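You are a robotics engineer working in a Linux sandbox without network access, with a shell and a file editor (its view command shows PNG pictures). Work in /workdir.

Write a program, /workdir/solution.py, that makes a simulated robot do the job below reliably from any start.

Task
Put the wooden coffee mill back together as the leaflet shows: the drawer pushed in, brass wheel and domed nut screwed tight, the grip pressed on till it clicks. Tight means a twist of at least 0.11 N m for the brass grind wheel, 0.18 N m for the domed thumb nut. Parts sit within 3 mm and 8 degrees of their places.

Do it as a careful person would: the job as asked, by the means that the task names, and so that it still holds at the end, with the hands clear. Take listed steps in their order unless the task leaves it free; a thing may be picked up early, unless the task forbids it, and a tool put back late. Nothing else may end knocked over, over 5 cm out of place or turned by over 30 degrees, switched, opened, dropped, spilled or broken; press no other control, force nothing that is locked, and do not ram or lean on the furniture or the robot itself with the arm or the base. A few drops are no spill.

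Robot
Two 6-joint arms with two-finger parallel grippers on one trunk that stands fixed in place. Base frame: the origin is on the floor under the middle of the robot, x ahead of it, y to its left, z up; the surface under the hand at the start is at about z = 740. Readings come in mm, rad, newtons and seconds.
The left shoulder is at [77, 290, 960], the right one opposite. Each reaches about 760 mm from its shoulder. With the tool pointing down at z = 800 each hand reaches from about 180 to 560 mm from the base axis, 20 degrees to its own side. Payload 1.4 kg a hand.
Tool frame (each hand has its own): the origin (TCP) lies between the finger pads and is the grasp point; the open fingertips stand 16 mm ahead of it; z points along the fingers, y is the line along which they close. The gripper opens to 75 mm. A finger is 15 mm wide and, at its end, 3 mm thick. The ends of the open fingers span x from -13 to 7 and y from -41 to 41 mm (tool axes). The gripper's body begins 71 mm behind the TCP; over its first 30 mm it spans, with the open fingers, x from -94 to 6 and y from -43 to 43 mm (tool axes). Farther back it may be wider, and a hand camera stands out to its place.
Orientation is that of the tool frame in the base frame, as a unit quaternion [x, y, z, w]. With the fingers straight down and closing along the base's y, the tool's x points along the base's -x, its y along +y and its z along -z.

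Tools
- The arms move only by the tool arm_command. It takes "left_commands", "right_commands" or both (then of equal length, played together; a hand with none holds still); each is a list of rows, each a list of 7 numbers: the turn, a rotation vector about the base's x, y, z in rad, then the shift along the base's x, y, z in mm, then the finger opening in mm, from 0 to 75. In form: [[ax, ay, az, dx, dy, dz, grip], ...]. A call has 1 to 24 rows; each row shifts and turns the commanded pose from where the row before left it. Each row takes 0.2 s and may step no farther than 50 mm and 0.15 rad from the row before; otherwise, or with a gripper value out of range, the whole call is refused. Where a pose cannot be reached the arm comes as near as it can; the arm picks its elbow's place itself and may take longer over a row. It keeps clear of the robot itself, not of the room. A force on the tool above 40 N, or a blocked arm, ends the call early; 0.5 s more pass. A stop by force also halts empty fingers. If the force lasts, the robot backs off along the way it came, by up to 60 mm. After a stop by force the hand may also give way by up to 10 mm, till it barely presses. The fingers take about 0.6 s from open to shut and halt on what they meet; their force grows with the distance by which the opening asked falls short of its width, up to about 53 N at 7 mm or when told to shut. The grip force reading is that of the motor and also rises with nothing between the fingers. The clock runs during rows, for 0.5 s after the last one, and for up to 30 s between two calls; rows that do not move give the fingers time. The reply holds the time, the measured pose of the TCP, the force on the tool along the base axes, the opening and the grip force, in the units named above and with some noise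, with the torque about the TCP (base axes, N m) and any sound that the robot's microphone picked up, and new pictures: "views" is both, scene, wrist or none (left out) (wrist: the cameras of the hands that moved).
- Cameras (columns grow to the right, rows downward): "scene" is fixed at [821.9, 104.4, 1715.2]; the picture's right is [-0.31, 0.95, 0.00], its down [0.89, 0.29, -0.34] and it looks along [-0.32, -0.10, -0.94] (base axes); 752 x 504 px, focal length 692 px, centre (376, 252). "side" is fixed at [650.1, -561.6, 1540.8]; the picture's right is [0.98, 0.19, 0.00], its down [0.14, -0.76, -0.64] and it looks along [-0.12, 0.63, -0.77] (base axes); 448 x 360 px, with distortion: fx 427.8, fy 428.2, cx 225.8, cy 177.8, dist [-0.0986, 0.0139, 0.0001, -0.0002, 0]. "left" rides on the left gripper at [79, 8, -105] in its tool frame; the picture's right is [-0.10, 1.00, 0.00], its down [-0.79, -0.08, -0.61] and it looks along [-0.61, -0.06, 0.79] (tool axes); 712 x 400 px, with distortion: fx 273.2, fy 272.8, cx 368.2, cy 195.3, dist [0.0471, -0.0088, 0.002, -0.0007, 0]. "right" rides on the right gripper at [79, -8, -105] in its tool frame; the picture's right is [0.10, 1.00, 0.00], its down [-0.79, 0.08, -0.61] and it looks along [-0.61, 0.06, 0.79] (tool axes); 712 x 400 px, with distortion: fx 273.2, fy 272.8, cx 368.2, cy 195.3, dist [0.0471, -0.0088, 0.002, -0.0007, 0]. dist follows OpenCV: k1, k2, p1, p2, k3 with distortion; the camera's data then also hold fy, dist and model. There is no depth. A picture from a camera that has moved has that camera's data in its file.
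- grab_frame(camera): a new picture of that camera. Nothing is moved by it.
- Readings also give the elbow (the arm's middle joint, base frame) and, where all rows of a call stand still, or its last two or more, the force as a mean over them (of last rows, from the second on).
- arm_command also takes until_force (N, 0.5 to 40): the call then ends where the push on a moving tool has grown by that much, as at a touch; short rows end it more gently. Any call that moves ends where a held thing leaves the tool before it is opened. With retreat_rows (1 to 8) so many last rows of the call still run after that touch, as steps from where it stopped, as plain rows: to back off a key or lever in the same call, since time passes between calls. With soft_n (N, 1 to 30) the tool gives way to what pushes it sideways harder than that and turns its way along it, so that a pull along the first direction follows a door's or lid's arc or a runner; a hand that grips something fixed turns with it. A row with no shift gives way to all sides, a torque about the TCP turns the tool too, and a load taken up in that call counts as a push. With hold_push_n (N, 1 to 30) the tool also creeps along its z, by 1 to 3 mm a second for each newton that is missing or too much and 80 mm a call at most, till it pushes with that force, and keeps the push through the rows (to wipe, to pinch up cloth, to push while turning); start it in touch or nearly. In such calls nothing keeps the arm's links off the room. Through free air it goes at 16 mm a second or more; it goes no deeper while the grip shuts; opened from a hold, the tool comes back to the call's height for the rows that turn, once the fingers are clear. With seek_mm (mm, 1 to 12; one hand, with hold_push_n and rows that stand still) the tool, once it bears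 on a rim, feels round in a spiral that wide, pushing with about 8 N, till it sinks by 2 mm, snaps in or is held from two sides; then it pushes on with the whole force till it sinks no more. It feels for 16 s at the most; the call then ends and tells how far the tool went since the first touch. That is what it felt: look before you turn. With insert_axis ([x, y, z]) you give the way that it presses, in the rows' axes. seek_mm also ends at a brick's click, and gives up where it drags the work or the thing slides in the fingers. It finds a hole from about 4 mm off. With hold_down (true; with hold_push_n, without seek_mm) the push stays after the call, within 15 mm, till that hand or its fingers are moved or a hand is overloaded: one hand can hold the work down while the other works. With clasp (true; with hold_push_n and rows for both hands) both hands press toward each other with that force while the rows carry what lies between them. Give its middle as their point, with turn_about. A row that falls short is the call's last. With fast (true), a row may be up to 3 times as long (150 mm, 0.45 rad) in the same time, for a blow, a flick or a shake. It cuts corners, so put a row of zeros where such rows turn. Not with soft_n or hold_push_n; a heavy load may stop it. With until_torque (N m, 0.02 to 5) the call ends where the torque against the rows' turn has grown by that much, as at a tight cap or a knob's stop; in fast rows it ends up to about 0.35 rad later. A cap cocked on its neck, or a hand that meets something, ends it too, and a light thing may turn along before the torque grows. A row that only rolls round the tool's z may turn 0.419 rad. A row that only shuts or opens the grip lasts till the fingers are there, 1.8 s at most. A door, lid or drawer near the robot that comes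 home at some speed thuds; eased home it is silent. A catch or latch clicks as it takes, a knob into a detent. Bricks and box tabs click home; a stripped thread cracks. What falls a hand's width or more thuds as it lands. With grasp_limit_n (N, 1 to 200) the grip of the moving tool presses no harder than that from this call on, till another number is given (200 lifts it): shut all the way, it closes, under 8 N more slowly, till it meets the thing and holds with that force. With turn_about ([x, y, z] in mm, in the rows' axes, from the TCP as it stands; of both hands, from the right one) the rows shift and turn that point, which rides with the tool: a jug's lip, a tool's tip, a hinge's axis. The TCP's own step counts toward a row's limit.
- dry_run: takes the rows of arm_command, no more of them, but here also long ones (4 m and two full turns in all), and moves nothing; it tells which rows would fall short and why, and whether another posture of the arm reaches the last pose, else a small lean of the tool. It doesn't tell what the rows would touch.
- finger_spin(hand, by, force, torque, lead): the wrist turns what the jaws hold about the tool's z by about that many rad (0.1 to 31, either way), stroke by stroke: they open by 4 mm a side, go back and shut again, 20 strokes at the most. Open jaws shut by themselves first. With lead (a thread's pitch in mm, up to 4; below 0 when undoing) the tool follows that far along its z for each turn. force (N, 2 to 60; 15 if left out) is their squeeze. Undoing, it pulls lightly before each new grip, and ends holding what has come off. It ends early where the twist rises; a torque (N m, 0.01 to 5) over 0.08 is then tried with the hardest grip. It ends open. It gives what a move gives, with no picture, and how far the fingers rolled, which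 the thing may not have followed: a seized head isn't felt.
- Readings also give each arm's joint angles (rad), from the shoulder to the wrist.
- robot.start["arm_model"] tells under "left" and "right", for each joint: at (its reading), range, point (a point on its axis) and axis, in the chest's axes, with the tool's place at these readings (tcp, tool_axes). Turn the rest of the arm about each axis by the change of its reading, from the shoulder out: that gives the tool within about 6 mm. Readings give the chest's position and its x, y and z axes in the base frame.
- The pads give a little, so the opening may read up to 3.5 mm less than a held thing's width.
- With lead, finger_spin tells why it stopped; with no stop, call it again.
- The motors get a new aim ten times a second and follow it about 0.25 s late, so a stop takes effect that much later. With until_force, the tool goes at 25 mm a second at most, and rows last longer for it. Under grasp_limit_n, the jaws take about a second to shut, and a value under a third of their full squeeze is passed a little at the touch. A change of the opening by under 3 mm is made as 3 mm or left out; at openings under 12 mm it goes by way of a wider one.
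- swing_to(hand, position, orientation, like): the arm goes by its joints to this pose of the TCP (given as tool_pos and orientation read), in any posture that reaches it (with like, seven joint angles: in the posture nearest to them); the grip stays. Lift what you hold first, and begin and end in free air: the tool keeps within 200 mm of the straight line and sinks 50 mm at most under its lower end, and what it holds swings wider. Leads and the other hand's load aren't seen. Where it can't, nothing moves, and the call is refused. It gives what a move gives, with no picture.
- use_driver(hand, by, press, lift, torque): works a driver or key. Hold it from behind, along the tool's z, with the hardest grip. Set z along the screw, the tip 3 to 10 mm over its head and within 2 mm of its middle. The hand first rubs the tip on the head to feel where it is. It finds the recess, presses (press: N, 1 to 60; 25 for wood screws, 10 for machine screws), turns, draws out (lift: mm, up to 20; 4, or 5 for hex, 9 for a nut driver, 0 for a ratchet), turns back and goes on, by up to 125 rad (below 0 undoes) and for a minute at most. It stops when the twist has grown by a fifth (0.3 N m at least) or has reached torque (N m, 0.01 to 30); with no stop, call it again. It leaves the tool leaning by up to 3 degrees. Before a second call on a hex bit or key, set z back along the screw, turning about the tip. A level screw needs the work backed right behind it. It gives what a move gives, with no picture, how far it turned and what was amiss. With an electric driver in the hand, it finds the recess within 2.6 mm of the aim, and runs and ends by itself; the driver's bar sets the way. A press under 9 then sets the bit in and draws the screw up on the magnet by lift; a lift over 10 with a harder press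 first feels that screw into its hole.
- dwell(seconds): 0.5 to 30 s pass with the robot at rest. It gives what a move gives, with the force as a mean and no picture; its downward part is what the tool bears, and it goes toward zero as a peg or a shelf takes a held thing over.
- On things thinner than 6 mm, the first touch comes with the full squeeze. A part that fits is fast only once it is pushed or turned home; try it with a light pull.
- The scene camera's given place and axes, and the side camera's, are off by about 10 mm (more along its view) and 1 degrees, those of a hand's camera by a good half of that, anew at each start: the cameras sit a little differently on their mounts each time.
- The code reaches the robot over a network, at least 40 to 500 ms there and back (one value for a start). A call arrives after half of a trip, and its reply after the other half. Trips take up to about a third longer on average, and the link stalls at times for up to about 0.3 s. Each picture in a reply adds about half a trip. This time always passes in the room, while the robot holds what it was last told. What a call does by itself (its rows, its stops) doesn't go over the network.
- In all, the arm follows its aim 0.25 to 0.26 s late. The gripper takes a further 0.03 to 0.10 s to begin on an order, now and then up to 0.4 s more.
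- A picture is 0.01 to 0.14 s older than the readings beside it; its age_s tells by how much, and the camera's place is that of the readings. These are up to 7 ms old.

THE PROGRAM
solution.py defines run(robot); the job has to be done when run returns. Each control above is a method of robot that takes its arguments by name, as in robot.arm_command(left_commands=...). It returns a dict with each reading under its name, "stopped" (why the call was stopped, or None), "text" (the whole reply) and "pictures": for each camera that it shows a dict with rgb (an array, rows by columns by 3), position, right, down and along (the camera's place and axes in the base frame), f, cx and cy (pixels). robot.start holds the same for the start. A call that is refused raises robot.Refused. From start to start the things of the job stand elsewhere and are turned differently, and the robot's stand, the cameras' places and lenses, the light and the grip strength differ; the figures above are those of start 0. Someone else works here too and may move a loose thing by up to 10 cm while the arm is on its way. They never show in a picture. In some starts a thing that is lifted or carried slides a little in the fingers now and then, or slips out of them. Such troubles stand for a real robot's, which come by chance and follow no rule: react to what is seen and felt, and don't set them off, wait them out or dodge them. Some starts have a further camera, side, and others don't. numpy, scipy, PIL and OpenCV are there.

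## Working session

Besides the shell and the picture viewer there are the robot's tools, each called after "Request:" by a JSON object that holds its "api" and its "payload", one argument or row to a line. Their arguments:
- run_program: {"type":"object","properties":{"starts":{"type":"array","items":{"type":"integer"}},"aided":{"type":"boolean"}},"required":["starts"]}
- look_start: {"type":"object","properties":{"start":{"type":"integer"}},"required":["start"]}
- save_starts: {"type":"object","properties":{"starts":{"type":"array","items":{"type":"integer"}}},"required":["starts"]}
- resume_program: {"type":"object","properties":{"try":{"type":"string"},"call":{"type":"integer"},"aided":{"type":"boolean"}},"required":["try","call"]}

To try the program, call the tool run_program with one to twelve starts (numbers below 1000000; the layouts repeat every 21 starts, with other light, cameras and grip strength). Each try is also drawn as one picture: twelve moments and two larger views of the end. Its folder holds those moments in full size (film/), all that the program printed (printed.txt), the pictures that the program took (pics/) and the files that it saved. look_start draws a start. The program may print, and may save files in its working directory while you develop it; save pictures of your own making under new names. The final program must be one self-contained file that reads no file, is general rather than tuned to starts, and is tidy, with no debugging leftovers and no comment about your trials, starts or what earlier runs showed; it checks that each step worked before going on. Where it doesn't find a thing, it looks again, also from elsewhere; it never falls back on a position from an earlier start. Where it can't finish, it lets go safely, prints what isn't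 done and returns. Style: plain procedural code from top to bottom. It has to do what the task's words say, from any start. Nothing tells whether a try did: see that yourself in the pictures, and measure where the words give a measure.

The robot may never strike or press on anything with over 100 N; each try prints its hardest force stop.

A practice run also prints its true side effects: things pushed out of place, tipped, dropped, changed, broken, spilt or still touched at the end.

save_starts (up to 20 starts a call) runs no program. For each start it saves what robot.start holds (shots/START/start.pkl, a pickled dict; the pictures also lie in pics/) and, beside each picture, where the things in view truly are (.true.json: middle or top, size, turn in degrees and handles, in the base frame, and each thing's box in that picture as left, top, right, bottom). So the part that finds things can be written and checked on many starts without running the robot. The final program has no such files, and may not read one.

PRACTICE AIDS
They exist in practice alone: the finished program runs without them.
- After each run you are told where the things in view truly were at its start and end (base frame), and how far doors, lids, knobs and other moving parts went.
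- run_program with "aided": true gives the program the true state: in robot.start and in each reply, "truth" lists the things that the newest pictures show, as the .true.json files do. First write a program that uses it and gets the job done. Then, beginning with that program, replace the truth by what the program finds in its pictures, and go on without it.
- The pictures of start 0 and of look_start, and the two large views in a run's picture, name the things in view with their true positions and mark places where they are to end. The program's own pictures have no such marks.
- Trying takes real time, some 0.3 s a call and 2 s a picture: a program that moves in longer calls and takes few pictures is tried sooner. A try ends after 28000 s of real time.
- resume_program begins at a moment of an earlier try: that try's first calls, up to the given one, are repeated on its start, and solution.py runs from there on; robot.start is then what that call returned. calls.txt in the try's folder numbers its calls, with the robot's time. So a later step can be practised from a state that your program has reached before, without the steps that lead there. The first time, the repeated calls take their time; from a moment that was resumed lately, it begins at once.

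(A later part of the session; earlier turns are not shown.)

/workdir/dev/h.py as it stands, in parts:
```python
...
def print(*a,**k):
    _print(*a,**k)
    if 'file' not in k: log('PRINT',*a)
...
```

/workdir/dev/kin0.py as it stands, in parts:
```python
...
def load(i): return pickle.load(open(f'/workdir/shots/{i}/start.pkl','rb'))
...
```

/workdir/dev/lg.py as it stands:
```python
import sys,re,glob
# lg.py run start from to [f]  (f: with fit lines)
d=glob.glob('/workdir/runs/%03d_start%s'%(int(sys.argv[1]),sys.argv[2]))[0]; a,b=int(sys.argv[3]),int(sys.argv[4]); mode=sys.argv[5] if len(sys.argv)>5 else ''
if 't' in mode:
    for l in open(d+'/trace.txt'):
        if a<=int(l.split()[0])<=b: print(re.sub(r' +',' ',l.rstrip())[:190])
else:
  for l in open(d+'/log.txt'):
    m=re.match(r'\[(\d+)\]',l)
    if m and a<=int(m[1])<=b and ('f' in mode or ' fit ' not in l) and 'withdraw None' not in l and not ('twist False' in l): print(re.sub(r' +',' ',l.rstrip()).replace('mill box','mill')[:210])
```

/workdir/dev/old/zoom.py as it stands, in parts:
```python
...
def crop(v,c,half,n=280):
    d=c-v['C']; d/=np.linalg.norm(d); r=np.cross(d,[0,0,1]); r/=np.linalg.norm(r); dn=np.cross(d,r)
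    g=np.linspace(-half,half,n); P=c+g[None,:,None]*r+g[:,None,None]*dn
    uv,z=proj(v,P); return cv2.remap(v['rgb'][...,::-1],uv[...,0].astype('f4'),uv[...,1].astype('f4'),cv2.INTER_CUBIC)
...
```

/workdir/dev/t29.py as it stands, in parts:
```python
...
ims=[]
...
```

View /workdir/v/a.png

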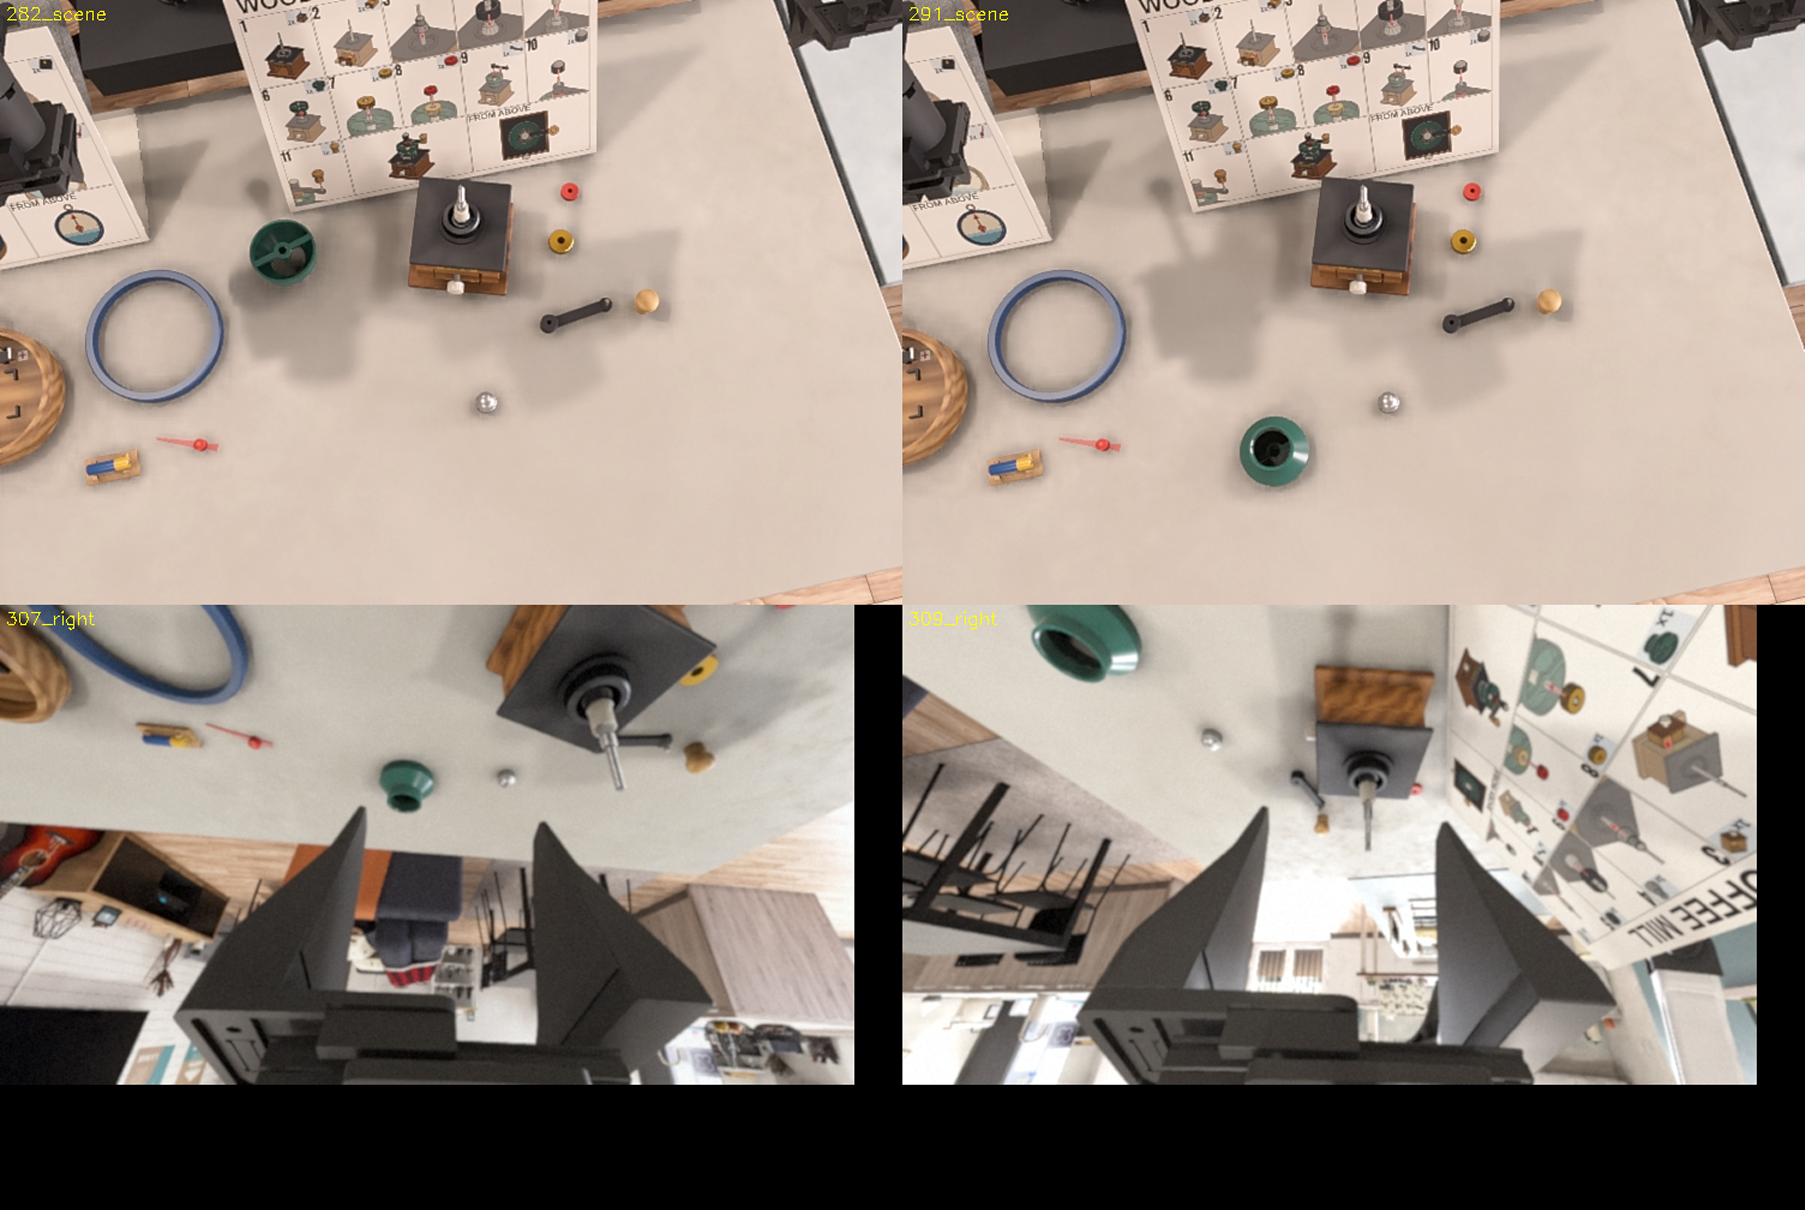

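```bash
cd /workdir/dev; grep -n "take ring\|CK" ../runs/047_start1/log.txt | head -8; python3 lg.py 47 1 160 300 | cut -c1-150; python3 lg.py 47 4 130 215 f | cut -c1-170
```

```text
33:[78] CK cal call 78 t 179.3 cpu 40
83:[151] CK drawer call 151 t 330.6 cpu 61
108:[186] CK cone_burr call 186 t 392.9 cpu 63
119:[189] take ring burr right hd 70 p 34 [ 433.3 -156.4  740. ] cpu 63
174:[275] take ring burr right hd 65 p 37 [ 434.1 -154.9  740. ] cpu 67
191:[297] take ring burr right hd 20 p 40 [ 510.4 -150.2  739.9] cpu 69
204:[329] CK ring_burr call 329 t 699.7 cpu 70
231:[370] CK sleeve call 370 t 781.4 cpu 72
[166] hold [ 1. 1.7 198.1] yaw -69.8 lean 1.1 tip [-0.6 0.7]
[180] lower True [ 1.8 0.3 85.9] yaw -70.0 lean 0.5 TRUE cone burr [ 0.1 -1. 85. ] yaw 58.0 tilt 0 | mill [524. -13.] 85.0 0
[185] seated cone burr 1.4 [ 0.9 0.2 86.4] yaw -70.0 lean 0.1 TRUE cone burr [ 0.1 -1. 85. ] yaw 58.0 tilt 0 | mill [524. -13.] 85.0 0
[186] CK cone_burr call 186 t 392.9 cpu 63
[189] take ring burr right hd 70 p 34 [ 433.3 -156.4 740. ] cpu 63
[195] shut at [ 7.5 0.1 21.7]
[197] took ring burr gap 42.6
[197] ease 113
[203] hold [ -1. 2.4 201.1] yaw -125.2 lean 0.4 tip [ 0. -0.1]
[219] feel 2.5 [ 1. -1.2 89.2] yaw -124.7 lean 0.7
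[220] feel 4 [ 2.5 -3.5 90.7] yaw -124.7 lean 0.9
[222] feel 5.5 [ 0.8 -2.5 90. ] yaw -124.9 lean 0.8
[223] lower False [ 0.8 -2.5 90. ] yaw -124.9 lean 0.8 TRUE ring burr [ 0.2 -2. 89. ] yaw -51.0 tilt 1 | mill [524. -13.] 85.0 0
[226] hold [-0.9 -0.2 96.2] yaw -124.9 lean 0.1 tip [ 0. -0.1]
[229] feel 2.5 [ 1.2 -1.7 90.1] yaw -124.9 lean 0.7
[230] feel 4 [ 1.1 -1.9 90.3] yaw -124.7 lean 0.8
[232] feel 5.5 [ 0.4 -0.2 89.7] yaw -125.1 lean 0.2
[233] lower False [ 0.4 -0.2 89.7] yaw -125.1 lean 0.2 TRUE ring burr [ 0.1 -1. 89. ] yaw -52.0 tilt 0 | mill [524. -13.] 85.0 0
[236] hold [-0.9 -0. 96.2] yaw -124.9 lean 0.7 tip [ 0. -0.1]
[239] feel 2.5 [ 1.5 -2. 90. ] yaw -124.5 lean 0.8
[240] feel 4 [-0.3 -0. 89.7] yaw -124.7 lean 0.1
[242] feel 5.5 [-0.1 -1.2 89.5] yaw -124.9 lean 0.5
[243] lower False [-0.1 -1.2 89.5] yaw -124.9 lean 0.5 TRUE ring burr [ 0.2 -2. 89. ] yaw -52.0 tilt 1 | mill [524. -13.] 85.0 0
[246] hold [-0.3 -0.6 95.5] yaw -124.8 lean 0.1 tip [ 0. -0.1]
[249] feel 2.5 [-0.1 -1. 90.1] yaw -124.8 lean 0.3
[250] feel 4 [ 2.4 -2.8 91.5] yaw -124.9 lean 0.8
[252] feel 5.5 [ 0.9 -3.5 91.4] yaw -124.9 lean 1.0
[253] lower False [ 0.9 -3.5 91.4] yaw -124.9 lean 1.0 TRUE ring burr [ 1.3 -2.9 90. ] yaw -52.0 tilt 1 | mill [524. -13.] 85.0 0
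[256] hold [ 1.3 -2.4 98.6] yaw -124.7 lean 0.3 tip [ 0. -0.1]
[259] feel 2.5 [-0.6 -0.9 89.5] yaw -125.1 lean 0.3
[260] feel 4 [ 0. -1.4 89.6] yaw -124.9 lean 0.5
[262] feel 5.5 [ 0.1 -0.9 89.9] yaw -124.9 lean 0.3
[263] lower False [ 0.1 -0.9 89.9] yaw -124.9 lean 0.3 TRUE ring burr [-0. 0. 89.] yaw -52.0 tilt 0 | mill [525. -13.] 85.0 0
[264] PRINT Trying again, as the ring burr does not go on.
[273] put down [ 433.1 -154.7 739.7]
[275] take ring burr right hd 65 p 37 [ 434.1 -154.9 740. ] cpu 67
[277] PRINT Trying again, as the ring burr is not where it was.
[279] overlook
[288] overlook
[297] located ring burr True [ 510.4 -150.2 739.9]
[297] take ring burr right hd 20 p 40 [ 510.4 -150.2 739.9] cpu 69
[130] home [ -0. -44.4 14. ] yaw 0.0 lean 0.0 TRUE drawer [ -0.1 -43.8 14. ] yaw 0.0 tilt 0 | mill [463. 12.] 70.0 0
[131] shift [ 0.1 -2.3] 25
[133] fit 1 mill 0.85/700 d[-0.1 0.7 0.3] 0.3
[133] fit 1 mill 0.86/698 d[-0.2 -0.7 0.4] 0.2
[136] shut at [70.5 0.2 71.6]
[140] fit 1 mill 0.61/712 d[ 0.5 -0.3 0.4] 0.2
[140] fit 1 mill 0.61/712 d[ 0.5 -0.3 0.4] 0.2
[143] fit 1 mill 0.81/693 d[ 1.1 -0.1 0.1] 0.7
[143] fit 1 mill 0.82/691 d[-0.3 -0.1 0.1] 0.7
[145] shifted [-1.1 -2. ] -0.7 TRUE mill [0. 0. 0.] yaw 0.0 tilt 0 | mill [462. 8.] 95.0 0
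[146] fit 1 mill 0.88/336 d[0.2 0.8 0.5] 0.3
[146] fit 1 mill 0.88/335 d[ 0.2 -0.2 0.5] 0.3
[146] fit 1 mill 0.84/318 d[0.3 0.2 0. ] 0.0 drawer 1.00/18 d[-1. 0. 0.] 0.1
[147] drawer out -0.4 scene TRUE drawer [ -0.8 -44.6 14. ] yaw 0.0 tilt 0 | mill [462. 8.] 95.0 0
[148] CK drawer call 148 t 386.9 cpu 70
[149] fit 1 mill 0.88/336 d[-0. 0.2 0. ] 0.0
[149] fit 1 hopper 0.76/157 d[-0.1 0.1 0. ] 0.0
[149] fit 1 ring burr 1.00/68 d[-0.1 0.1 -0. ] 0.0
[149] fit 1 crank 0.91/74 d[0.1 0.1 0. ] 0.0
[149] fit 1 brass wheel 1.00/36 d[ 0. -0.1 -0. ] 0.0
[149] fit 1 lock ring 1.00/24 d[ 0. -0.1 -0. ] 0.0
[149] fit 1 grip 1.00/20 d[-0. -0.1 0. ] 0.0
[149] fit 1 cone burr 0.97/39 d[-0.1 0. 0. ] 0.0
[149] fit 1 domed nut 1.00/31 d[0. 0. 0.] 0.0
[149] fit 1 sleeve 0.91/23 d[-0.1 0.1 -0. ] 0.0
[149] take cone burr left hd -65 p 58 [654.2 -1.2 740. ] cpu 70
[152] fit 1 cone burr 0.52/118 d[ 2.1 -6. -1.1] 0.0
[152] fit 1 cone burr 0.93/123 d[-0.4 1.2 0.7] 0.0
[158] unsettled [1.9 0.9 2.2]
[158] shut at [21.4 -2.3 22.2]
[160] took cone burr gap 16.7
[160] ease 101
[166] fit 2 mill 0.84/609 d[-1.6 2.3 1.4] 0.6
[166] fit 2 mill 0.82/502 d[ 1.3 -0.9 -1. ] 0.2 cone burr 0.96/107 d[ 0.2 -0.2 -0.1] 0.8 spindle 0.98/97 d[ 1.5 -1.1 -0.1] 0.0
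[166] hold [ 1.5 -0.7 199.4] yaw -65.4 lean 0.8 tip [ 0.2 -0.2]
[177] feel 2.5 [ -3.8 -2.9 119.3] yaw -65.1 lean 1.5
[178] feel 4 [ -4.4 -2.5 119.4] yaw -65.5 lean 1.6
[180] feel 5.5 [ -3.9 -2.4 119.3] yaw -65.5 lean 1.3
[181] lower False [ -3.9 -2.4 119.3] yaw -65.5 lean 1.3 TRUE cone burr [ 1. -0.1 85. ] yaw -17.0 tilt 0 | mill [462. 8.] 95.0 0
[184] fit 2 mill 0.72/941 d[-0.3 -0.9 0.1] 0.5
[184] fit 2 mill 0.73/949 d[ 0. -0. 0.] 0.0 cone burr 0.38/108 d[ 1.6 -0.5 1.2] 3.1
[184] hold [-10. 4.3 120.5] yaw -66.0 lean 3.1 tip [ 0.2 -0.2]
[186] feel 2.5 [ -8.5 4.1 120.2] yaw -67.3 lean 1.1
[187] feel 4 [ -8.4 4.2 120.1] yaw -67.7 lean 1.1
[189] feel 5.5 [ -8.7 4. 120.2] yaw -67.6 lean 1.2
[190] lower False [ -8.7 4. 120.2] yaw -67.6 lean 1.2 TRUE cone burr [ 1. -0.1 85. ] yaw -17.0 tilt 0 | mill [462. 8.] 95.0 0
[193] fit 2 mill 0.71/979 d[0.1 0.3 0.2] 0.2
[193] fit 2 mill 0.71/973 d[ 0.1 -0. 0. ] 0.0 cone burr 0.41/123 d[-0.7 0.3 0.4] 3.4
[193] hold [-13.7 4.9 113.4] yaw -68.0 lean 3.9 tip [ 0.2 -0.2]
[195] feel 2.5 [-11.5 4.6 113. ] yaw -66.8 lean 2.0
[196] feel 4 [-11.5 4.3 113. ] yaw -66.9 lean 2.2
[198] feel 5.5 [-11.6 4.2 113. ] yaw -66.9 lean 2.3
[199] lower False [-11.6 4.2 113. ] yaw -66.9 lean 2.3 TRUE cone burr [ 0. 0. 85.] yaw -18.0 tilt 0 | mill [462. 9.] 96.0 0
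[202] fit 2 mill 0.71/987 d[-0.5 1.2 -0.1] 0.8
[202] fit 2 mill 0.73/1009 d[ 0.3 0.1 -0. ] 0.2 cone burr 0.38/123 d[-0.1 1.4 0.2] 0.9
[202] hold [-19. 3.4 117.9] yaw -67.6 lean 1.6 tip [ 0.2 -0.2]
[204] feel 2.5 [-13.2 -1.7 118.2] yaw -65.8 lean 2.7
[206] feel 2.5 [-13.8 -2. 117.7] yaw -66.2 lean 2.9
[207] feel 4 [-12.3 -2.9 117.9] yaw -65.7 lean 2.7
[209] feel 5.5 [-11. -3.7 118. ] yaw -65.5 lean 2.8
[210] lower False [-11. -3.7 118. ] yaw -65.5 lean 2.8 TRUE cone burr [ 1. -0.2 85. ] yaw -18.0 tilt 0 | mill [466. 18.] 103.0 0
[213] fit 2 mill 0.34/983 d[ 1. -0.3 0.3] 2.1
[213] fit 2 mill 0.37/1006 d[-0.2 -0.1 0.7] 0.7 cone burr 0.34/118 d[-0.3 1.4 -0. ] 4.8
[213] hold [ -9.9 -6.8 108. ] yaw -68.3 lean 2.7 tip [ 0.2 -0.2]
[215] feel 2.5 [ -4.4 -10. 111.1] yaw -64.9 lean 2.2
```

```bash
cd /workdir/runs; for d in 03*_start* 04*_start*; do [ -f $d/log.txt ] && grep -H "take ring\|lower.*ring burr\|seated ring" $d/log.txt | sed 's/log.txt//; s/  */ /g' | cut -c1-150 ; done | grep -v "047_start1/" | awk '{print}' | tail -60; cd ../dev; python3 lg.py 47 1 214 226 t;  python3 lg.py 47 1 297 330 | cut -c1-150
```

```text
041_start2/:[390] lower False [ 1.5 -1.5 88.8] yaw -99.9 lean 0.4 TRUE ring burr [ 0.3 -1. 88. ] yaw -18.0 tilt 0 | mill [450. -8.] 75.0 0
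041_start2/:[396] lower False [ 1. -2.4 90.2] yaw -99.9 lean 0.3 TRUE ring burr [ 1.5 -1.7 90. ] yaw -18.0 tilt 0 | mill [450. -8.] 75.0 0
041_start2/:[402] lower False [ 1.7 -3.3 91.1] yaw -100.0 lean 0.9 TRUE ring burr [ 2. -3.6 90. ] yaw -18.0 tilt 1 | mill [450. -8.] 75.0 0
041_start2/:[408] lower False [ 1.7 -3.3 91.5] yaw -99.9 lean 0.2 TRUE ring burr [ 1. -3.9 91. ] yaw -18.0 tilt 0 | mill [450. -8.] 75.0 0
041_start2/:[414] lower False [ 2.3 -3.7 91.4] yaw -100.1 lean 0.3 TRUE ring burr [ 2. -3.6 91. ] yaw -18.0 tilt 0 | mill [450. -8.] 75.0 0
041_start4/:[197] take ring burr right hd 50 p 40 [ 468. -103.8 740. ] cpu 55
041_start4/:[226] lower True [ 0.3 -1.1 87.4] yaw -99.8 lean 0.4 TRUE ring burr [ 0. -1. 85.] yaw -13.0 tilt 0 | mill [465. 9.] 90.0 0
041_start4/:[231] seated ring burr 2.2 [-0.4 -0.1 87.2] yaw -99.8 lean 0.3 TRUE ring burr [ 1. -1. 85.] yaw -13.0 tilt 0 | mill [465. 9.] 90.0 0
041_start5/:[172] take ring burr right hd 25 p 40 [ 453.1 -158.2 740. ] cpu 58
041_start5/:[200] lower True [ 0.9 -1.6 86.2] yaw -64.9 lean 0.5 TRUE ring burr [ 0. 0. 85.] yaw 33.0 tilt 1 | mill [455. 5.] 79.0 0
041_start5/:[205] seated ring burr 0.3 [-0.7 -0.8 85.3] yaw -64.9 lean 0.9 TRUE ring burr [ 0. 0. 85.] yaw 33.0 tilt 0 | mill [455. 5.] 79.0 0
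041_start9/:[198] take ring burr right hd 80 p 37 [ 439.5 -136.6 740. ] cpu 59
041_start9/:[227] lower True [ 0.6 -1.3 85.6] yaw -130.1 lean 0.4 TRUE ring burr [-1. -0.1 85. ] yaw -55.0 tilt 0 | mill [468. -20.] 82.0 0
041_start9/:[232] seated ring burr 0.1 [-0.2 0.5 85.1] yaw -130.1 lean 0.1 TRUE ring burr [-1. -0.1 85. ] yaw -56.0 tilt 0 | mill [468. -20.] 82.0 0
042_start0/:[192] take ring burr right hd 15 p 40 [ 441. -139.8 740. ] cpu 89
042_start0/:[225] lower True [ 0.5 -0.8 87.1] yaw -79.8 lean 0.3 TRUE ring burr [-0.2 -1. 85. ] yaw 5.0 tilt 0 | mill [486. -18.] 101.0 0
042_start0/:[230] seated ring burr 1.4 [ 0.4 -0.2 86.4] yaw -79.6 lean 0.3 TRUE ring burr [-0.2 -1. 85. ] yaw 5.0 tilt 0 | mill [486. -18.] 101.0 0
042_start10/:[189] take ring burr left hd -70 p 40 [ 419.6 -154. 740. ] cpu 60
042_start10/:[223] lower True [-0.1 -0.4 87.2] yaw -65.1 lean 0.5 TRUE ring burr [-0. -0. 86.] yaw 12.0 tilt 2 | mill [528. -3.] 101.0 0
042_start10/:[228] seated ring burr 1.0 [ 0.1 0.1 86. ] yaw -65.1 lean 0.4 TRUE ring burr [-0. -0. 85.] yaw 12.0 tilt 0 | mill [528. -3.] 101.0 0
042_start12/:[182] take ring burr right hd 50 p 40 [ 456.1 -121.7 740. ] cpu 57
042_start12/:[212] lower True [ 1.2 -1.1 86.8] yaw -90.0 lean 0.4 TRUE ring burr [ 0. 0. 85.] yaw -3.0 tilt 1 | mill [444. -11.] 79.0 0
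042_start12/:[217] seated ring burr 3.8 [-1.2 1.3 88.8] yaw -89.9 lean 0.4 TRUE ring burr [ 0. 0. 85.] yaw -3.0 tilt 0 | mill [444. -11.] 79.0 0
042_start13/:[172] take ring burr right hd 40 p 34 [ 457.9 -112.5 740. ] cpu 60
042_start13/:[202] lower False [-0.1 -0.5 89.4] yaw -80.1 lean 0.4 TRUE ring burr [ 0. 0. 88.] yaw -8.0 tilt 1 | mill [451. 3.] 79.0 0
042_start13/:[212] lower False [ 0.6 -0.4 89.9] yaw -80.2 lean 0.5 TRUE ring burr [ 0.2 -1. 89. ] yaw -9.0 tilt 1 | mill [451. 3.] 79.0 0
042_start13/:[222] lower False [ 0.1 -0.8 89.8] yaw -80.2 lean 0.4 TRUE ring burr [ 0.2 -1. 89. ] yaw -9.0 tilt 1 | mill [451. 3.] 79.0 0
042_start13/:[232] lower True [-1.5 -0.8 87.9] yaw -80.2 lean 0.5 TRUE ring burr [-1. -0.2 86. ] yaw -8.0 tilt 3 | mill [451. 4.] 79.0 0
042_start13/:[237] seated ring burr 0.9 [-0.3 0.4 85.9] yaw -80.3 lean 1.4 TRUE ring burr [-1. -0.2 85. ] yaw -8.0 tilt 0 | mill [451. 4.] 79.0 0
042_start3/:[200] take ring burr right hd 45 p 37 [ 466.4 -149.7 740. ] cpu 62
042_start3/:[227] lower True [ 0.7 -0.8 86.1] yaw -95.0 lean 0.3 TRUE ring burr [-1. -0.1 85. ] yaw -14.0 tilt 0 | mill [502. -15.] 83.0 0
042_start3/:[232] seated ring burr 2.7 [-0.7 0.8 87.7] yaw -95.0 lean 0.8 TRUE ring burr [-1. -0.1 85. ] yaw -14.0 tilt 0 | mill [502. -15.] 83.0 0
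042_start6/:[183] take ring burr right hd 35 p 40 [ 423.8 -163.4 740. ] cpu 57
042_start6/:[212] lower True [-0.7 -1.9 87.4] yaw -95.0 lean 0.5 TRUE ring burr [ 0. 0. 85.] yaw -9.0 tilt 1 | mill [462. -10.] 96.0 0
042_start6/:[217] seated ring burr 1.3 [ 0.3 -0.1 86.3] yaw -95.0 lean 0.4 TRUE ring burr [-1. 0.1 85. ] yaw -9.0 tilt 0 | mill [462. -10.] 96.0 0
042_start8/:[225] take ring burr right hd 55 p 37 [ 443.7 -125.4 740. ] cpu 58
042_start8/:[252] lower True [ 1.3 -0.8 86.3] yaw -124.7 lean 0.2 TRUE ring burr [-0.2 -1. 85. ] yaw -36.0 tilt 0 | mill [501. -15.] 102.0 0
042_start8/:[257] seated ring burr 0.8 [ 0.3 0.1 85.8] yaw -124.6 lean 1.1 TRUE ring burr [-0.2 -1. 85. ] yaw -36.0 tilt 0 | mill [501. -15.] 102.0 0
047_start12/:[181] take ring burr right hd 50 p 40 [ 456.6 -121.4 740. ] cpu 60
047_start12/:[210] lower True [ 0.8 -1.2 86.5] yaw -89.8 lean 0.3 TRUE ring burr [ 1. 0.2 85. ] yaw -3.0 tilt 0 | mill [440. -10.] 77.0 0
047_start12/:[215] seated ring burr 3.5 [-1.2 1.1 88.5] yaw -89.9 lean 1.8 TRUE ring burr [ 1. 0.2 85. ] yaw -3.0 tilt 0 | mill [440. -10.] 77.0 0
047_start15/:[187] take ring burr right hd 50 p 37 [ 420. -124.2 740. ] cpu 65
047_start15/:[215] lower True [ 0.3 -2. 87.5] yaw -114.9 lean 0.7 TRUE ring burr [ 0. 0. 86.] yaw -14.0 tilt 0 | mill [468. -6.] 103.0 0
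047_start15/:[220] seated ring burr 1.3 [ 0.3 -0. 86.3] yaw -114.9 lean 0.4 TRUE ring burr [ 1. -0.2 85. ] yaw -15.0 tilt 0 | mill [468. -6.] 103.0 0
047_start2/:[170] take ring burr right hd 65 p 37 [ 413.1 -126.4 740. ] cpu 63
047_start2/:[203] lower True [ 2.1 -0. 87.5] yaw -100.1 lean 0.9 TRUE ring burr [-1. -0.3 87. ] yaw -19.0 tilt 1 | mill [451. -6.] 72.0 0
047_start2/:[208] seated ring burr 0.6 [-0.6 0.6 85.6] yaw -100.3 lean 0.5 TRUE ring burr [-1. -0.3 85. ] yaw -20.0 tilt 0 | mill [451. -6.] 73.0 0
047_start3/:[204] take ring burr right hd 45 p 37 [ 467.1 -149.8 740. ] cpu 71
047_start3/:[230] lower True [ 0.3 -0.6 86.2] yaw -95.1 lean 0.3 TRUE ring burr [-1. -0.1 85. ] yaw -15.0 tilt 0 | mill [498. -13.] 83.0 0
047_start3/:[235] seated ring burr 1.1 [-0.1 -0.1 86.1] yaw -95.2 lean 0.8 TRUE ring burr [ 0.1 -1. 85. ] yaw -15.0 tilt 0 | mill [498. -13.] 83.0 0
047_start5/:[177] take ring burr right hd 25 p 40 [ 450.9 -157.4 740. ] cpu 65
047_start5/:[205] lower True [ 1.2 -1.3 86.3] yaw -64.9 lean 0.6 TRUE ring burr [ 0. 0. 85.] yaw 33.0 tilt 1 | mill [457. 6.] 79.0 0
047_start5/:[210] seated ring burr 0.9 [-0.4 0.4 85.9] yaw -65.0 lean 0.7 TRUE ring burr [ 0. 0. 85.] yaw 34.0 tilt 0 | mill [457. 6.] 79.0 0
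047_start7/:[186] take ring burr right hd 40 p 40 [ 469.7 -127.9 740. ] cpu 63
047_start7/:[214] lower True [ 0.1 -2.3 85.4] yaw -105.0 lean 0.6 TRUE ring burr [-0.8 1.2 85. ] yaw 13.0 tilt 0 | mill [474. -3.] 101.0 0
047_start7/:[219] seated ring burr 0.1 [ 0.3 -0.6 85.1] yaw -105.0 lean 1.2 TRUE ring burr [-0. -0. 85.] yaw 13.0 tilt 0 | mill [474. -3.] 101.0 0
047_start9/:[191] take ring burr right hd 45 p 34 [ 439.8 -136. 740. ] cpu 64
047_start9/:[221] lower False [-0.1 -0.9 88.4] yaw -80.0 lean 0.3 TRUE ring burr [ 0. 0. 87.] yaw -6.0 tilt 1 | mill [468. -37.] 68.0 0
047_start9/:[230] lower True [-0.2 0. 87.7] yaw -79.9 lean 0.4 TRUE ring burr [ 0. 0. 87.] yaw -6.0 tilt 1 | mill [468. -37.] 68.0 0
047_start9/:[235] seated ring burr 1.8 [ 0. 0.4 86.8] yaw -80.0 lean 1.0 TRUE ring burr [ 0. 0. 85.] yaw -6.0 tilt 0 | mill [468. -37.] 68.0 0
214 follow glide r 7 t 448.7 [514.9 -17.9 885.5] hd 30 p 34 lag [-2.7 -1.7 -1.9] 0.7 F [ 0. 0.2 -0.5] gap 42.6 54.1
215 follow glide r 7 t 450.8 [514.4 -17.8 875.6] hd 30 p 34 lag [-3. -1.9 -1.8] 0.7 F [-0.1 -0.2 -0.9] gap 42.6 53.9
216 follow glide r 7 t 452.8 [514.3 -17.5 865. ] hd 30 p 34 lag [-3.1 -1.6 -2.3] 0.8 F [ 0. -0.9 -1.6] gap 42.6 53.5
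217 follow glide r 6 t 454.7 [514.8 -17.1 855.3] hd 30 p 34 lag [-2.7 -1. -2. ] 0.7 F [ 1. -1.1 -0.7] gap 42.6 54.0
218 follow glide r 7 t 456.7 [516.4 -16.2 851.2] hd 30 p 34 lag [-1.3 -0.1 4.6] 0.4 F [-3.9 -1.7 1.8] gap 42.6 53.7
219 follow feel_in r 17 t 460.9 [516.5 -16.5 850.9] hd 30 p 34 lag [-2.6 -0.8 3.1] 0.4 F [-3.2 -1.5 0.4] gap 42.6 53.9
220 follow feel_in r 21 t 465.7 [518.7 -15.3 852.3] hd 30 p 35 lag [-0.4 0.3 4.8] 0.1 F [-1.1 -0.5 2.5] gap 42.6 53.9
221 follow feel_in r 13 t 469.0 [516. -18.1 849.8] hd 30 p 35 lag [-3.3 -1.9 0.9] 0.6 F [-2.7 0.5 -0.4] gap 42.6 54.1
222 follow feel_in r 13 t 472.3 [517.6 -16.8 851.7] hd 30 p 34 lag [-1.5 -1. 2.7] 0.2 F [-1.9 -1.2 1.6] gap 42.6 53.3
224 follow glide r 9 t 475.0 [516.4 -16.7 858.4] hd 30 p 34 lag [ -5. -2.6 -11.3] 2.1 F [ 0.2 0. -1. ] gap 42.6 53.5
[297] located ring burr True [ 510.4 -150.2 739.9]
[297] take ring burr right hd 20 p 40 [ 510.4 -150.2 739.9] cpu 69
[301] shut at [ 9.5 -0.2 21.6]
[303] took ring burr gap 42.9
[303] ease 115
[309] hold [ -0.6 0.7 199.5] yaw -75.0 lean 1.1 tip [-0.1 -0.1]
[323] lower True [ 0.7 -1.3 86.3] yaw -75.0 lean 0.5 TRUE ring burr [-0. 0. 85.] yaw 7.0 tilt 1 | mill [525. -13.] 85.0 0
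[328] seated ring burr 2.7 [-0.2 1.2 87.7] yaw -75.1 lean 1.1 TRUE ring burr [-0. 0. 85.] yaw 7.0 tilt 0 | mill [525. -13.] 85.0 0
[329] CK ring_burr call 329 t 699.7 cpu 70
```

```bash
cd /workdir/runs/047_start1; ls ov_* | grep -i "burr" | tr '\n' ' '; ls pics | grep png | sed -n '60,110p' | tr '\n' ' '
```

```text
ov_025_c154_burr_right.jpg ov_026_c154_burr_right.jpg ov_035_c191_burr_right.jpg ov_036_c191_burr_right.jpg ov_057_c273_burr_right.jpg ov_058_c273_burr_right.jpg ov_059_c277_burr_right.jpg ov_060_c277_burr_right.jpg ov_061_c299_burr_right.jpg ov_062_c299_burr_right.jpg 175_scene.png 176_scene.png 177_scene.png 179_scene.png 181_right.png 193_right.png 194_left.png 209_scene.png 212_right.png 213_left.png 214_scene.png 218_scene.png 220_right.png 232_right.png 233_left.png 255_scene.png 257_right.png 258_left.png 265_scene.png 267_right.png 268_left.png 275_scene.png 277_right.png 278_left.png 285_scene.png 287_right.png 288_left.png 295_scene.png 305_right.png 307_scene.png 309_right.png 311_scene.png 313_left.png 315_left.png 317_left.png 319_left.png 322_right.png 324_right.png 326_right.png 329_right.png 332_right.png 341_right.png 342_left.png 357_scene.png 360_right.png 361_left.png 362_scene.png 366_scene.png 368_right.png 381_right.png 382_left.png 
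```

```bash
cd /workdir/dev; cat > crop.py <<'E'
import sys,cv2,numpy as np
# crop.py scale gamma cols file:x0,y0,x1,y1[:r] ...
s,g,cols=float(sys.argv[1]),float(sys.argv[2]),int(sys.argv[3]); ims=[]
for a in sys.argv[4:]:
    p=a.split(':'); im=cv2.imread(p[0]); x0,y0,x1,y1=map(int,p[1].split(',')); im=im[max(y0,0):y1,max(x0,0):x1]
    if len(p)>2: im=im[::-1,::-1]
    im=cv2.resize((255*(im/255.)**g).astype(np.uint8),None,fx=s,fy=s,interpolation=cv2.INTER_CUBIC); cv2.putText(im,p[0].split('/')[-1],(3,14),0,.5,(0,255,255)); ims.append(im)
H,W=max(i.shape[0] for i in ims),max(i.shape[1] for i in ims); out=np.zeros((H*-(-len(ims)//cols),W*cols,3),np.uint8)
for k,i in enumerate(ims): out[k//cols*H:k//cols*H+i.shape[0],k%cols*W:k%cols*W+i.shape[1]]=i
cv2.imwrite('/workdir/v/a.png',out)
E
R=../runs/047_start1/pics; python3 crop.py 2.6 0.55 2 $R/257_right.png:240,60,500,300:r $R/258_left.png:240,0,500,240:r $R/220_right.png:240,0,500,240:r $R/232_right.png:240,60,500,300:r
```

```text
(no output)
```

View /workdir/v/a.png

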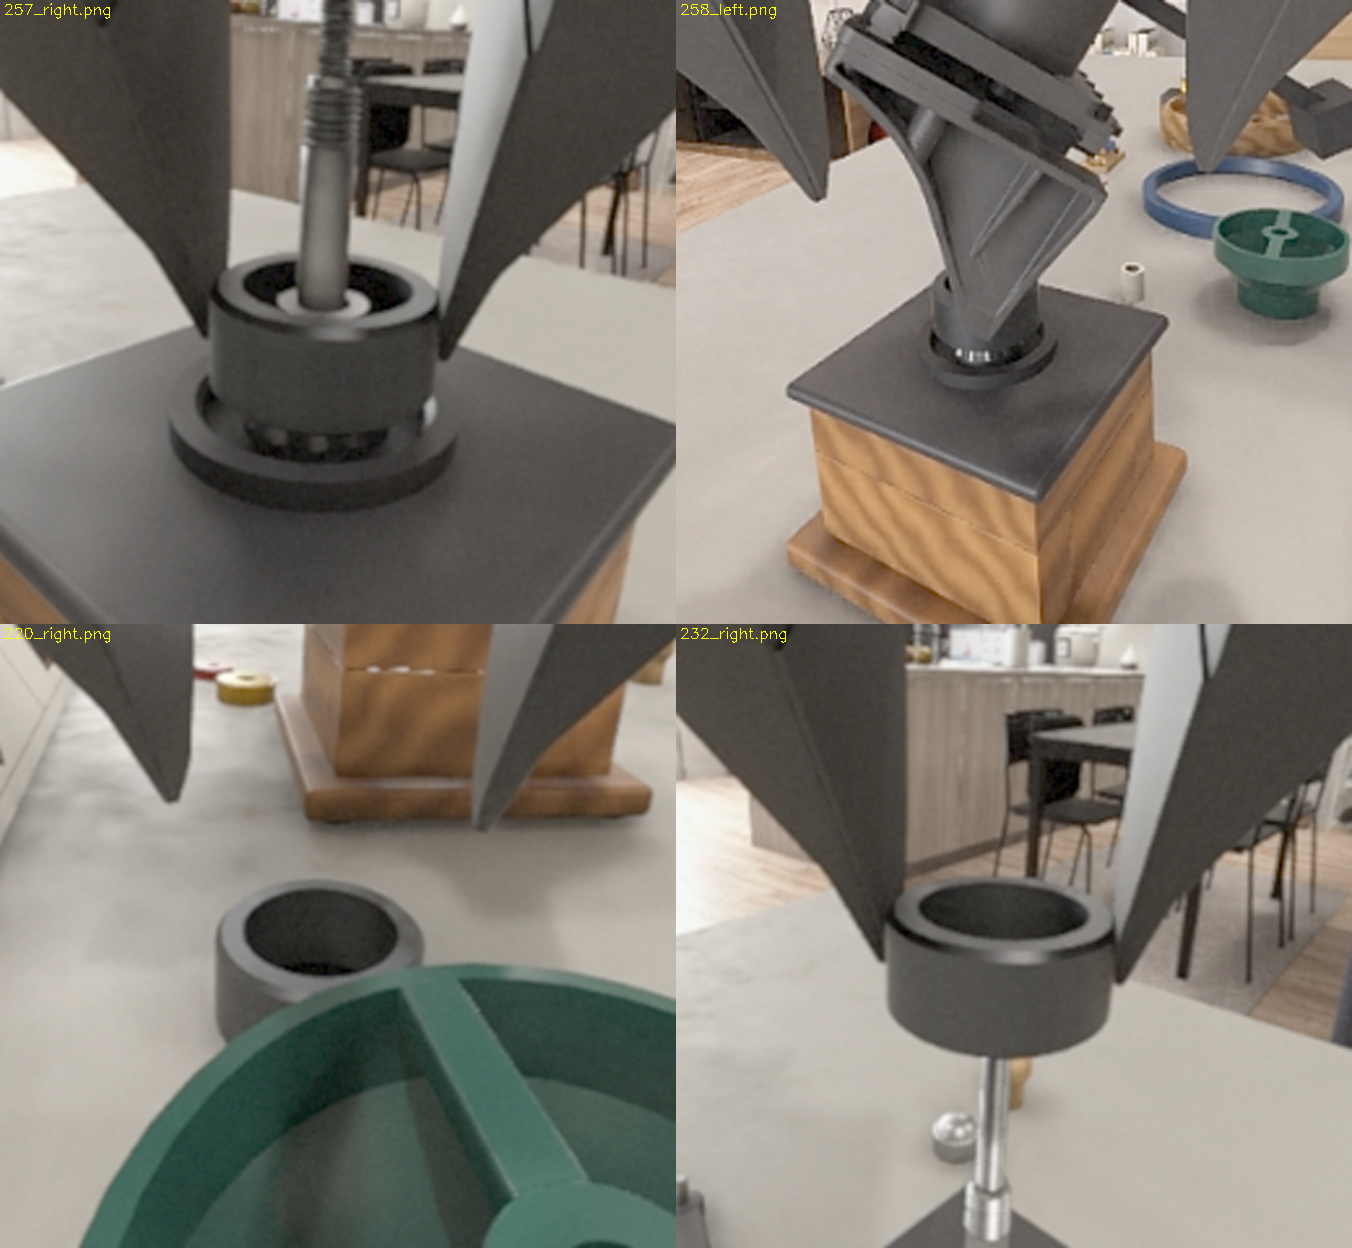

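```bash
cd /workdir/dev; python3 lg.py 47 4 153 180 t | cut -c1-150; grep -n "not where" -B6 ../runs/047_start3/log.txt | cut -c1-160 | head -30; grep -h "TRUE crank" ../runs/04[27]_start*/log.txt | grep -v "twist" | sed 's/  */ /g' | awk '{print}' | cut -c1-20,40-150 | head -0; for d in ../runs/04[27]_start*; do echo $d $(grep "lower.*TRUE crank\|seated crank\|pressed\|twist True.*nut" $d/log.txt | sed 's/.*TRUE crank[^]]*\] yaw //; s/ tilt.*//' | tr '\n' ' ') "| est" $(grep "seated crank" $d/log.txt | sed 's/TRUE.*//; s/.*yaw //; s/lean.*//'); done
```

```text
153 follow glide l 13 t 399.9 [656.5 4.3 776. ] hd -65 p 58 lag [ 0.2 -0.8 3.7] 0.4 F [0.8 0.5 0.1] gap 31.8 0.0
154 follow glide l 11 t 402.9 [656. 5.6 769.7] hd -65 p 58 lag [ 0.7 -0.1 2. ] 0.4 F [-0.3 -0.4 0.2] gap 31.8 0.0
155 settle g l 7 t 405.4 [655.2 6.1 766.9] hd -65 p 58 lag [0.7 0.2 0.6] 0.2 F [ 0.9 -0.3 -0.2] gap 31.8 0.0
156 settle g l 7 t 407.7 [655. 5. 766.7] hd -65 p 58 lag [ 0.3 -0.1 -1.1] 0.3 F [ 0.5 -0.7 0.1] gap 31.8 0.1
157 settle g l 7 t 410.0 [653.3 6.2 767.3] hd -65 p 58 lag [-1.7 0.8 -2.2] 0.3 F [-2.9 0.9 0.5] gap 31.8 0.0
158 settle g l 7 t 412.4 [657. 6.4 770.6] hd -65 p 58 lag [1. 0.6 0.5] 0.7 F [-0.5 -0.3 0.8] gap 31.8 0.1
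159 shut_on g l 8 t 415.1 [656.9 6.6 770.1] hd -65 p 58 lag [0.9 0.7 0.2] 0.4 F [ 1.4 -0.6 -0.1] gap 16.7 56.4
160 follow glide l 13 t 418.7 [654.3 5.3 803.9] hd -65 p 58 lag [ -3.7 1.8 -12.8] 1.5 F [-0.3 -0.2 -1.3] gap 16.7 56.4
161 follow travel l 18 t 423.4 [649.8 7.1 983. ] hd -70 p 68 lag [ -2.8 -0.9 -10.7] 1.4 F [-2.7 1.4 -2.3] gap 16.7 55.8
162 follow travel l 16 t 427.5 [469.3 11.7 986.1] hd -36 p 58 lag [-2.3 2.5 -5.7] 1.2 F [-0.5 0.2 -0.8] gap 16.7 55.5
163 follow glide l 7 t 429.9 [469.7 11.8 969.4] hd -36 p 58 lag [-2.4 2.3 -3.3] 1.0 F [-1. 1.1 -1.2] gap 16.7 56.3
164 follow travel r 16 t 434.3 [402.9 -91.7 949.7] hd 54 p 39 lag [ 0.6 -1.3 -1.3] 0.6 F [0.7 0.4 0.6] gap 75.0 0.1
167 settle g l 2 t 437.2 [469.1 10.1 966.1] hd -35 p 58 lag [-1.7 2. -2.6] 1.0 F [1.2 0.4 0.2] gap 16.7 55.8
168 follow glide l 5 t 439.2 [468. 10.1 959.4] hd -35 p 58 lag [-2.1 1.4 -3.3] 1.0 F [0.6 0.6 0. ] gap 16.7 55.5
169 follow glide l 6 t 441.3 [467.9 10.5 951.5] hd -35 p 58 lag [-2.3 1.5 -3. ] 0.8 F [-0.1 -0.4 0.4] gap 16.4 55.9
170 follow glide l 6 t 443.4 [467.2 9.4 942.3] hd -36 p 58 lag [-2.7 0.8 -2.2] 0.8 F [0.1 0.5 0.1] gap 16.4 55.8
171 follow glide l 6 t 445.5 [468.1 10.9 932.1] hd -35 p 58 lag [-2.3 1.4 -2.5] 0.7 F [ 0. 0.2 -0.4] gap 16.4 55.8
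172 follow glide l 7 t 447.9 [467.4 10.6 923.7] hd -35 p 58 lag [-2.4 1.9 -0.9] 0.6 F [ 0.6 -1.2 0.3] gap 16.4 56.5
173 follow glide l 6 t 450.1 [468.6 9.9 914.9] hd -35 p 58 lag [-1.4 0.9 0.2] 0.4 F [ 0. -1.9 -0.1] gap 16.4 55.6
174 follow glide l 6 t 452.2 [468.4 9.6 903.6] hd -35 p 58 lag [-1.4 0.6 -1.1] 0.4 F [ 0.6 -0.4 -0.7] gap 16.4 56.0
175 follow glide l 6 t 454.4 [468.5 9.5 894.3] hd -35 p 58 lag [-1.4 0.4 -0.3] 0.4 F [ 0.9 0.2 -0.1] gap 16.4 56.3
176 follow glide l 6 t 456.6 [471.5 6.9 889.5] hd -35 p 59 lag [ 1.6 -2.4 4.4] 0.8 F [0.6 0.4 0.5] gap 9.2 56.2
177 follow feel_in l 17 t 460.9 [471.6 7.1 889.3] hd -35 p 59 lag [-0.1 -1.4 4.2] 0.9 F [-1.3 2.2 2.6] gap 9.1 56.1
178 follow feel_in l 21 t 466.0 [471.3 6.5 889.4] hd -36 p 59 lag [-0.4 -2. 4.3] 1.1 F [-2.5 3. 1.9] gap 9.1 56.3
179 follow feel_in l 13 t 469.6 [470.7 5.3 889.5] hd -35 p 58 lag [-0.7 -2.4 4.6] 0.9 F [-5.9 5. 3.8] gap 9.2 56.3
180 follow feel_in l 12 t 472.9 [471.3 7. 889.3] hd -36 p 59 lag [-0.5 -1.7 4.2] 0.9 F [-1.1 0.9 2.2] gap 9.1 56.4
148-[239]    fit 1  grip 1.00/20 d[ 0. -0. -0.] 0.0
149-[239]    fit 1  domed nut 0.96/24 d[-0. -0. -0.] 0.0
150-[239]    fit 1  sleeve 0.94/17 d[-0.1  0.  -0. ] 0.0
151-[239] take sleeve right hd 20 p 37 [ 507.7 -214.7  740. ] cpu 74
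152-[241]    fit 1  sleeve 0.00/0 d[0. 0. 0.] 0.0
153-[241]    fit 1  sleeve 0.00/0 d[0. 0. 0.] 0.0
154:[241] PRINT Trying again, as the sleeve is not where it was.
../runs/042_start0 5.0 5.0 2.0 2.0 2.0 2.0 | est 3.7 2.1
../runs/042_start10 7.0 6.0 8.0 2.0 1.0 1.0 1.0 | est 2.2 4.7 2.1
../runs/042_start12 | est
../runs/042_start13 4.0 4.0 2.0 2.0 2.0 2.0 | est 3.0 1.9
../runs/042_start3 | est
../runs/042_start6 6.0 5.0 2.0 2.0 2.0 2.0 | est 3.9 2.0
../runs/042_start7 | est
../runs/042_start8 6.0 6.0 0.0 0.0 0.0 0.0 | est 6.0 0.8
../runs/047_start1 4.0 4.0 0.0 0.0 0.0 0.0 | est 3.9 -0.7
../runs/047_start11 | est
../runs/047_start12 -2.0 -2.0 5.0 2.0 2.0 2.0 2.0 | est -3.0 4.1 1.5
../runs/047_start15 5.0 5.0 0.0 0.0 0.0 0.0 | est 4.1 1.3
../runs/047_start2 | est
../runs/047_start3 3.0 3.0 4.0 3.0 -3.0 -3.0 -3.0 -3.0 -3.0 | est 3.0 -2.7
../runs/047_start4 | est
../runs/047_start5 -4.0 -5.0 3.0 -4.0 -4.0 -4.0 -4.0 | est -4.1 3.7 -3.5
../runs/047_start7 | est
../runs/047_start9 4.0 4.0 1.0 1.0 1.0 1.0 1.0 | est 3.4 1.7
```

View /workdir/start0/pics/000_scene.png

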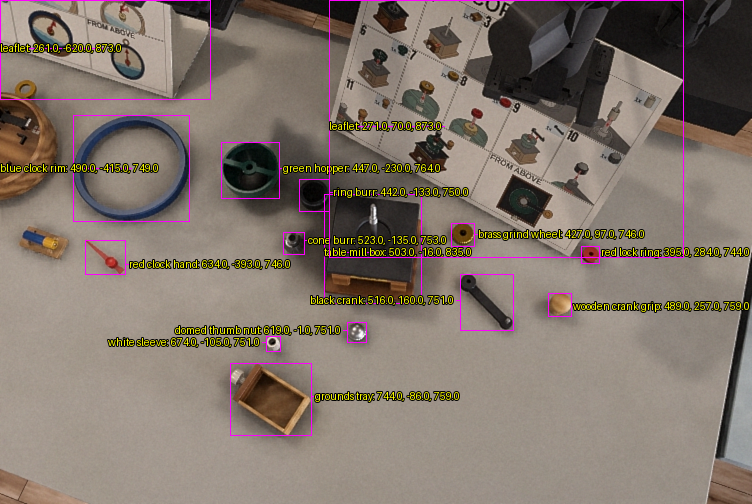

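```bash
cd /workdir; ls runs/047_start5 | grep -v "^ov_\|^fit_" ; ls runs/047_start5/film; python3 -c "
import json
d=json.load(open('/workdir/shots/0/pics/000_scene.true.json')) if False else None
"; ls shots/0 shots/0/pics; python3 -c "
import json,glob
d=json.load(open(glob.glob('/workdir/shots/0/pics/*scene*.true.json')[0]))
t=d['things'] if isinstance(d,dict) else d
for x in t:
    if 'crank' in x['name'] or 'ring' in x['name']: print(x)
print([k for k in d] if isinstance(d,dict) else '')
"
```

```text
calls.txt
ck_brass_wheel.pkl
ck_cal.pkl
ck_cone_burr.pkl
ck_crank.pkl
ck_domed_nut.pkl
ck_drawer.pkl
ck_grip.pkl
ck_hopper.pkl
ck_lock_ring.pkl
ck_ring_burr.pkl
ck_sleeve.pkl
film
film.png
log.txt
pics
printed.txt
solution.py
trace.txt
00_0s.png
01_205s.png
02_323s.png
03_548s.png
04_801s.png
05_1047s.png
06_1113s.png
07_1262s.png
08_1491s.png
09_1543s.png
10_1579s.png
11_1585s.png
shots/0:
pics
start.pkl

shots/0/pics:
000_left.json
000_left.png
000_left.true.json
000_right.json
000_right.png
000_right.true.json
000_scene.json
000_scene.png
000_scene.true.json
000_side.json
000_side.png
000_side.true.json
{'name': 'ring burr', 'centre': [442.0, -133.0, 750.0], 'size': [44.0, 43.0, 20.0], 'yaw': 84.0, 'tilt': 0, 'foot_top_z': [740.0, 760.0], 'box': [299, 179, 329, 211]}
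{'name': 'red lock ring', 'centre': [395.0, 284.0, 744.0], 'size': [24.0, 24.0, 8.0], 'yaw': 73.0, 'tilt': 0, 'foot_top_z': [740.0, 748.0], 'box': [581, 246, 599, 263]}
{'name': 'black crank', 'centre': [516.0, 160.0, 751.0], 'size': [98.0, 22.0, 22.0], 'yaw': 61.0, 'tilt': 0, 'foot_top_z': [740.0, 762.0], 'box': [460, 274, 513, 330]}
{'name': 'wooden crank grip', 'centre': [489.0, 257.0, 759.0], 'size': [29.0, 29.0, 37.0], 'yaw': 98.0, 'tilt': 0, 'foot_top_z': [740.0, 777.0], 'box': [548, 293, 571, 316]}
['time_s', 'things']
```

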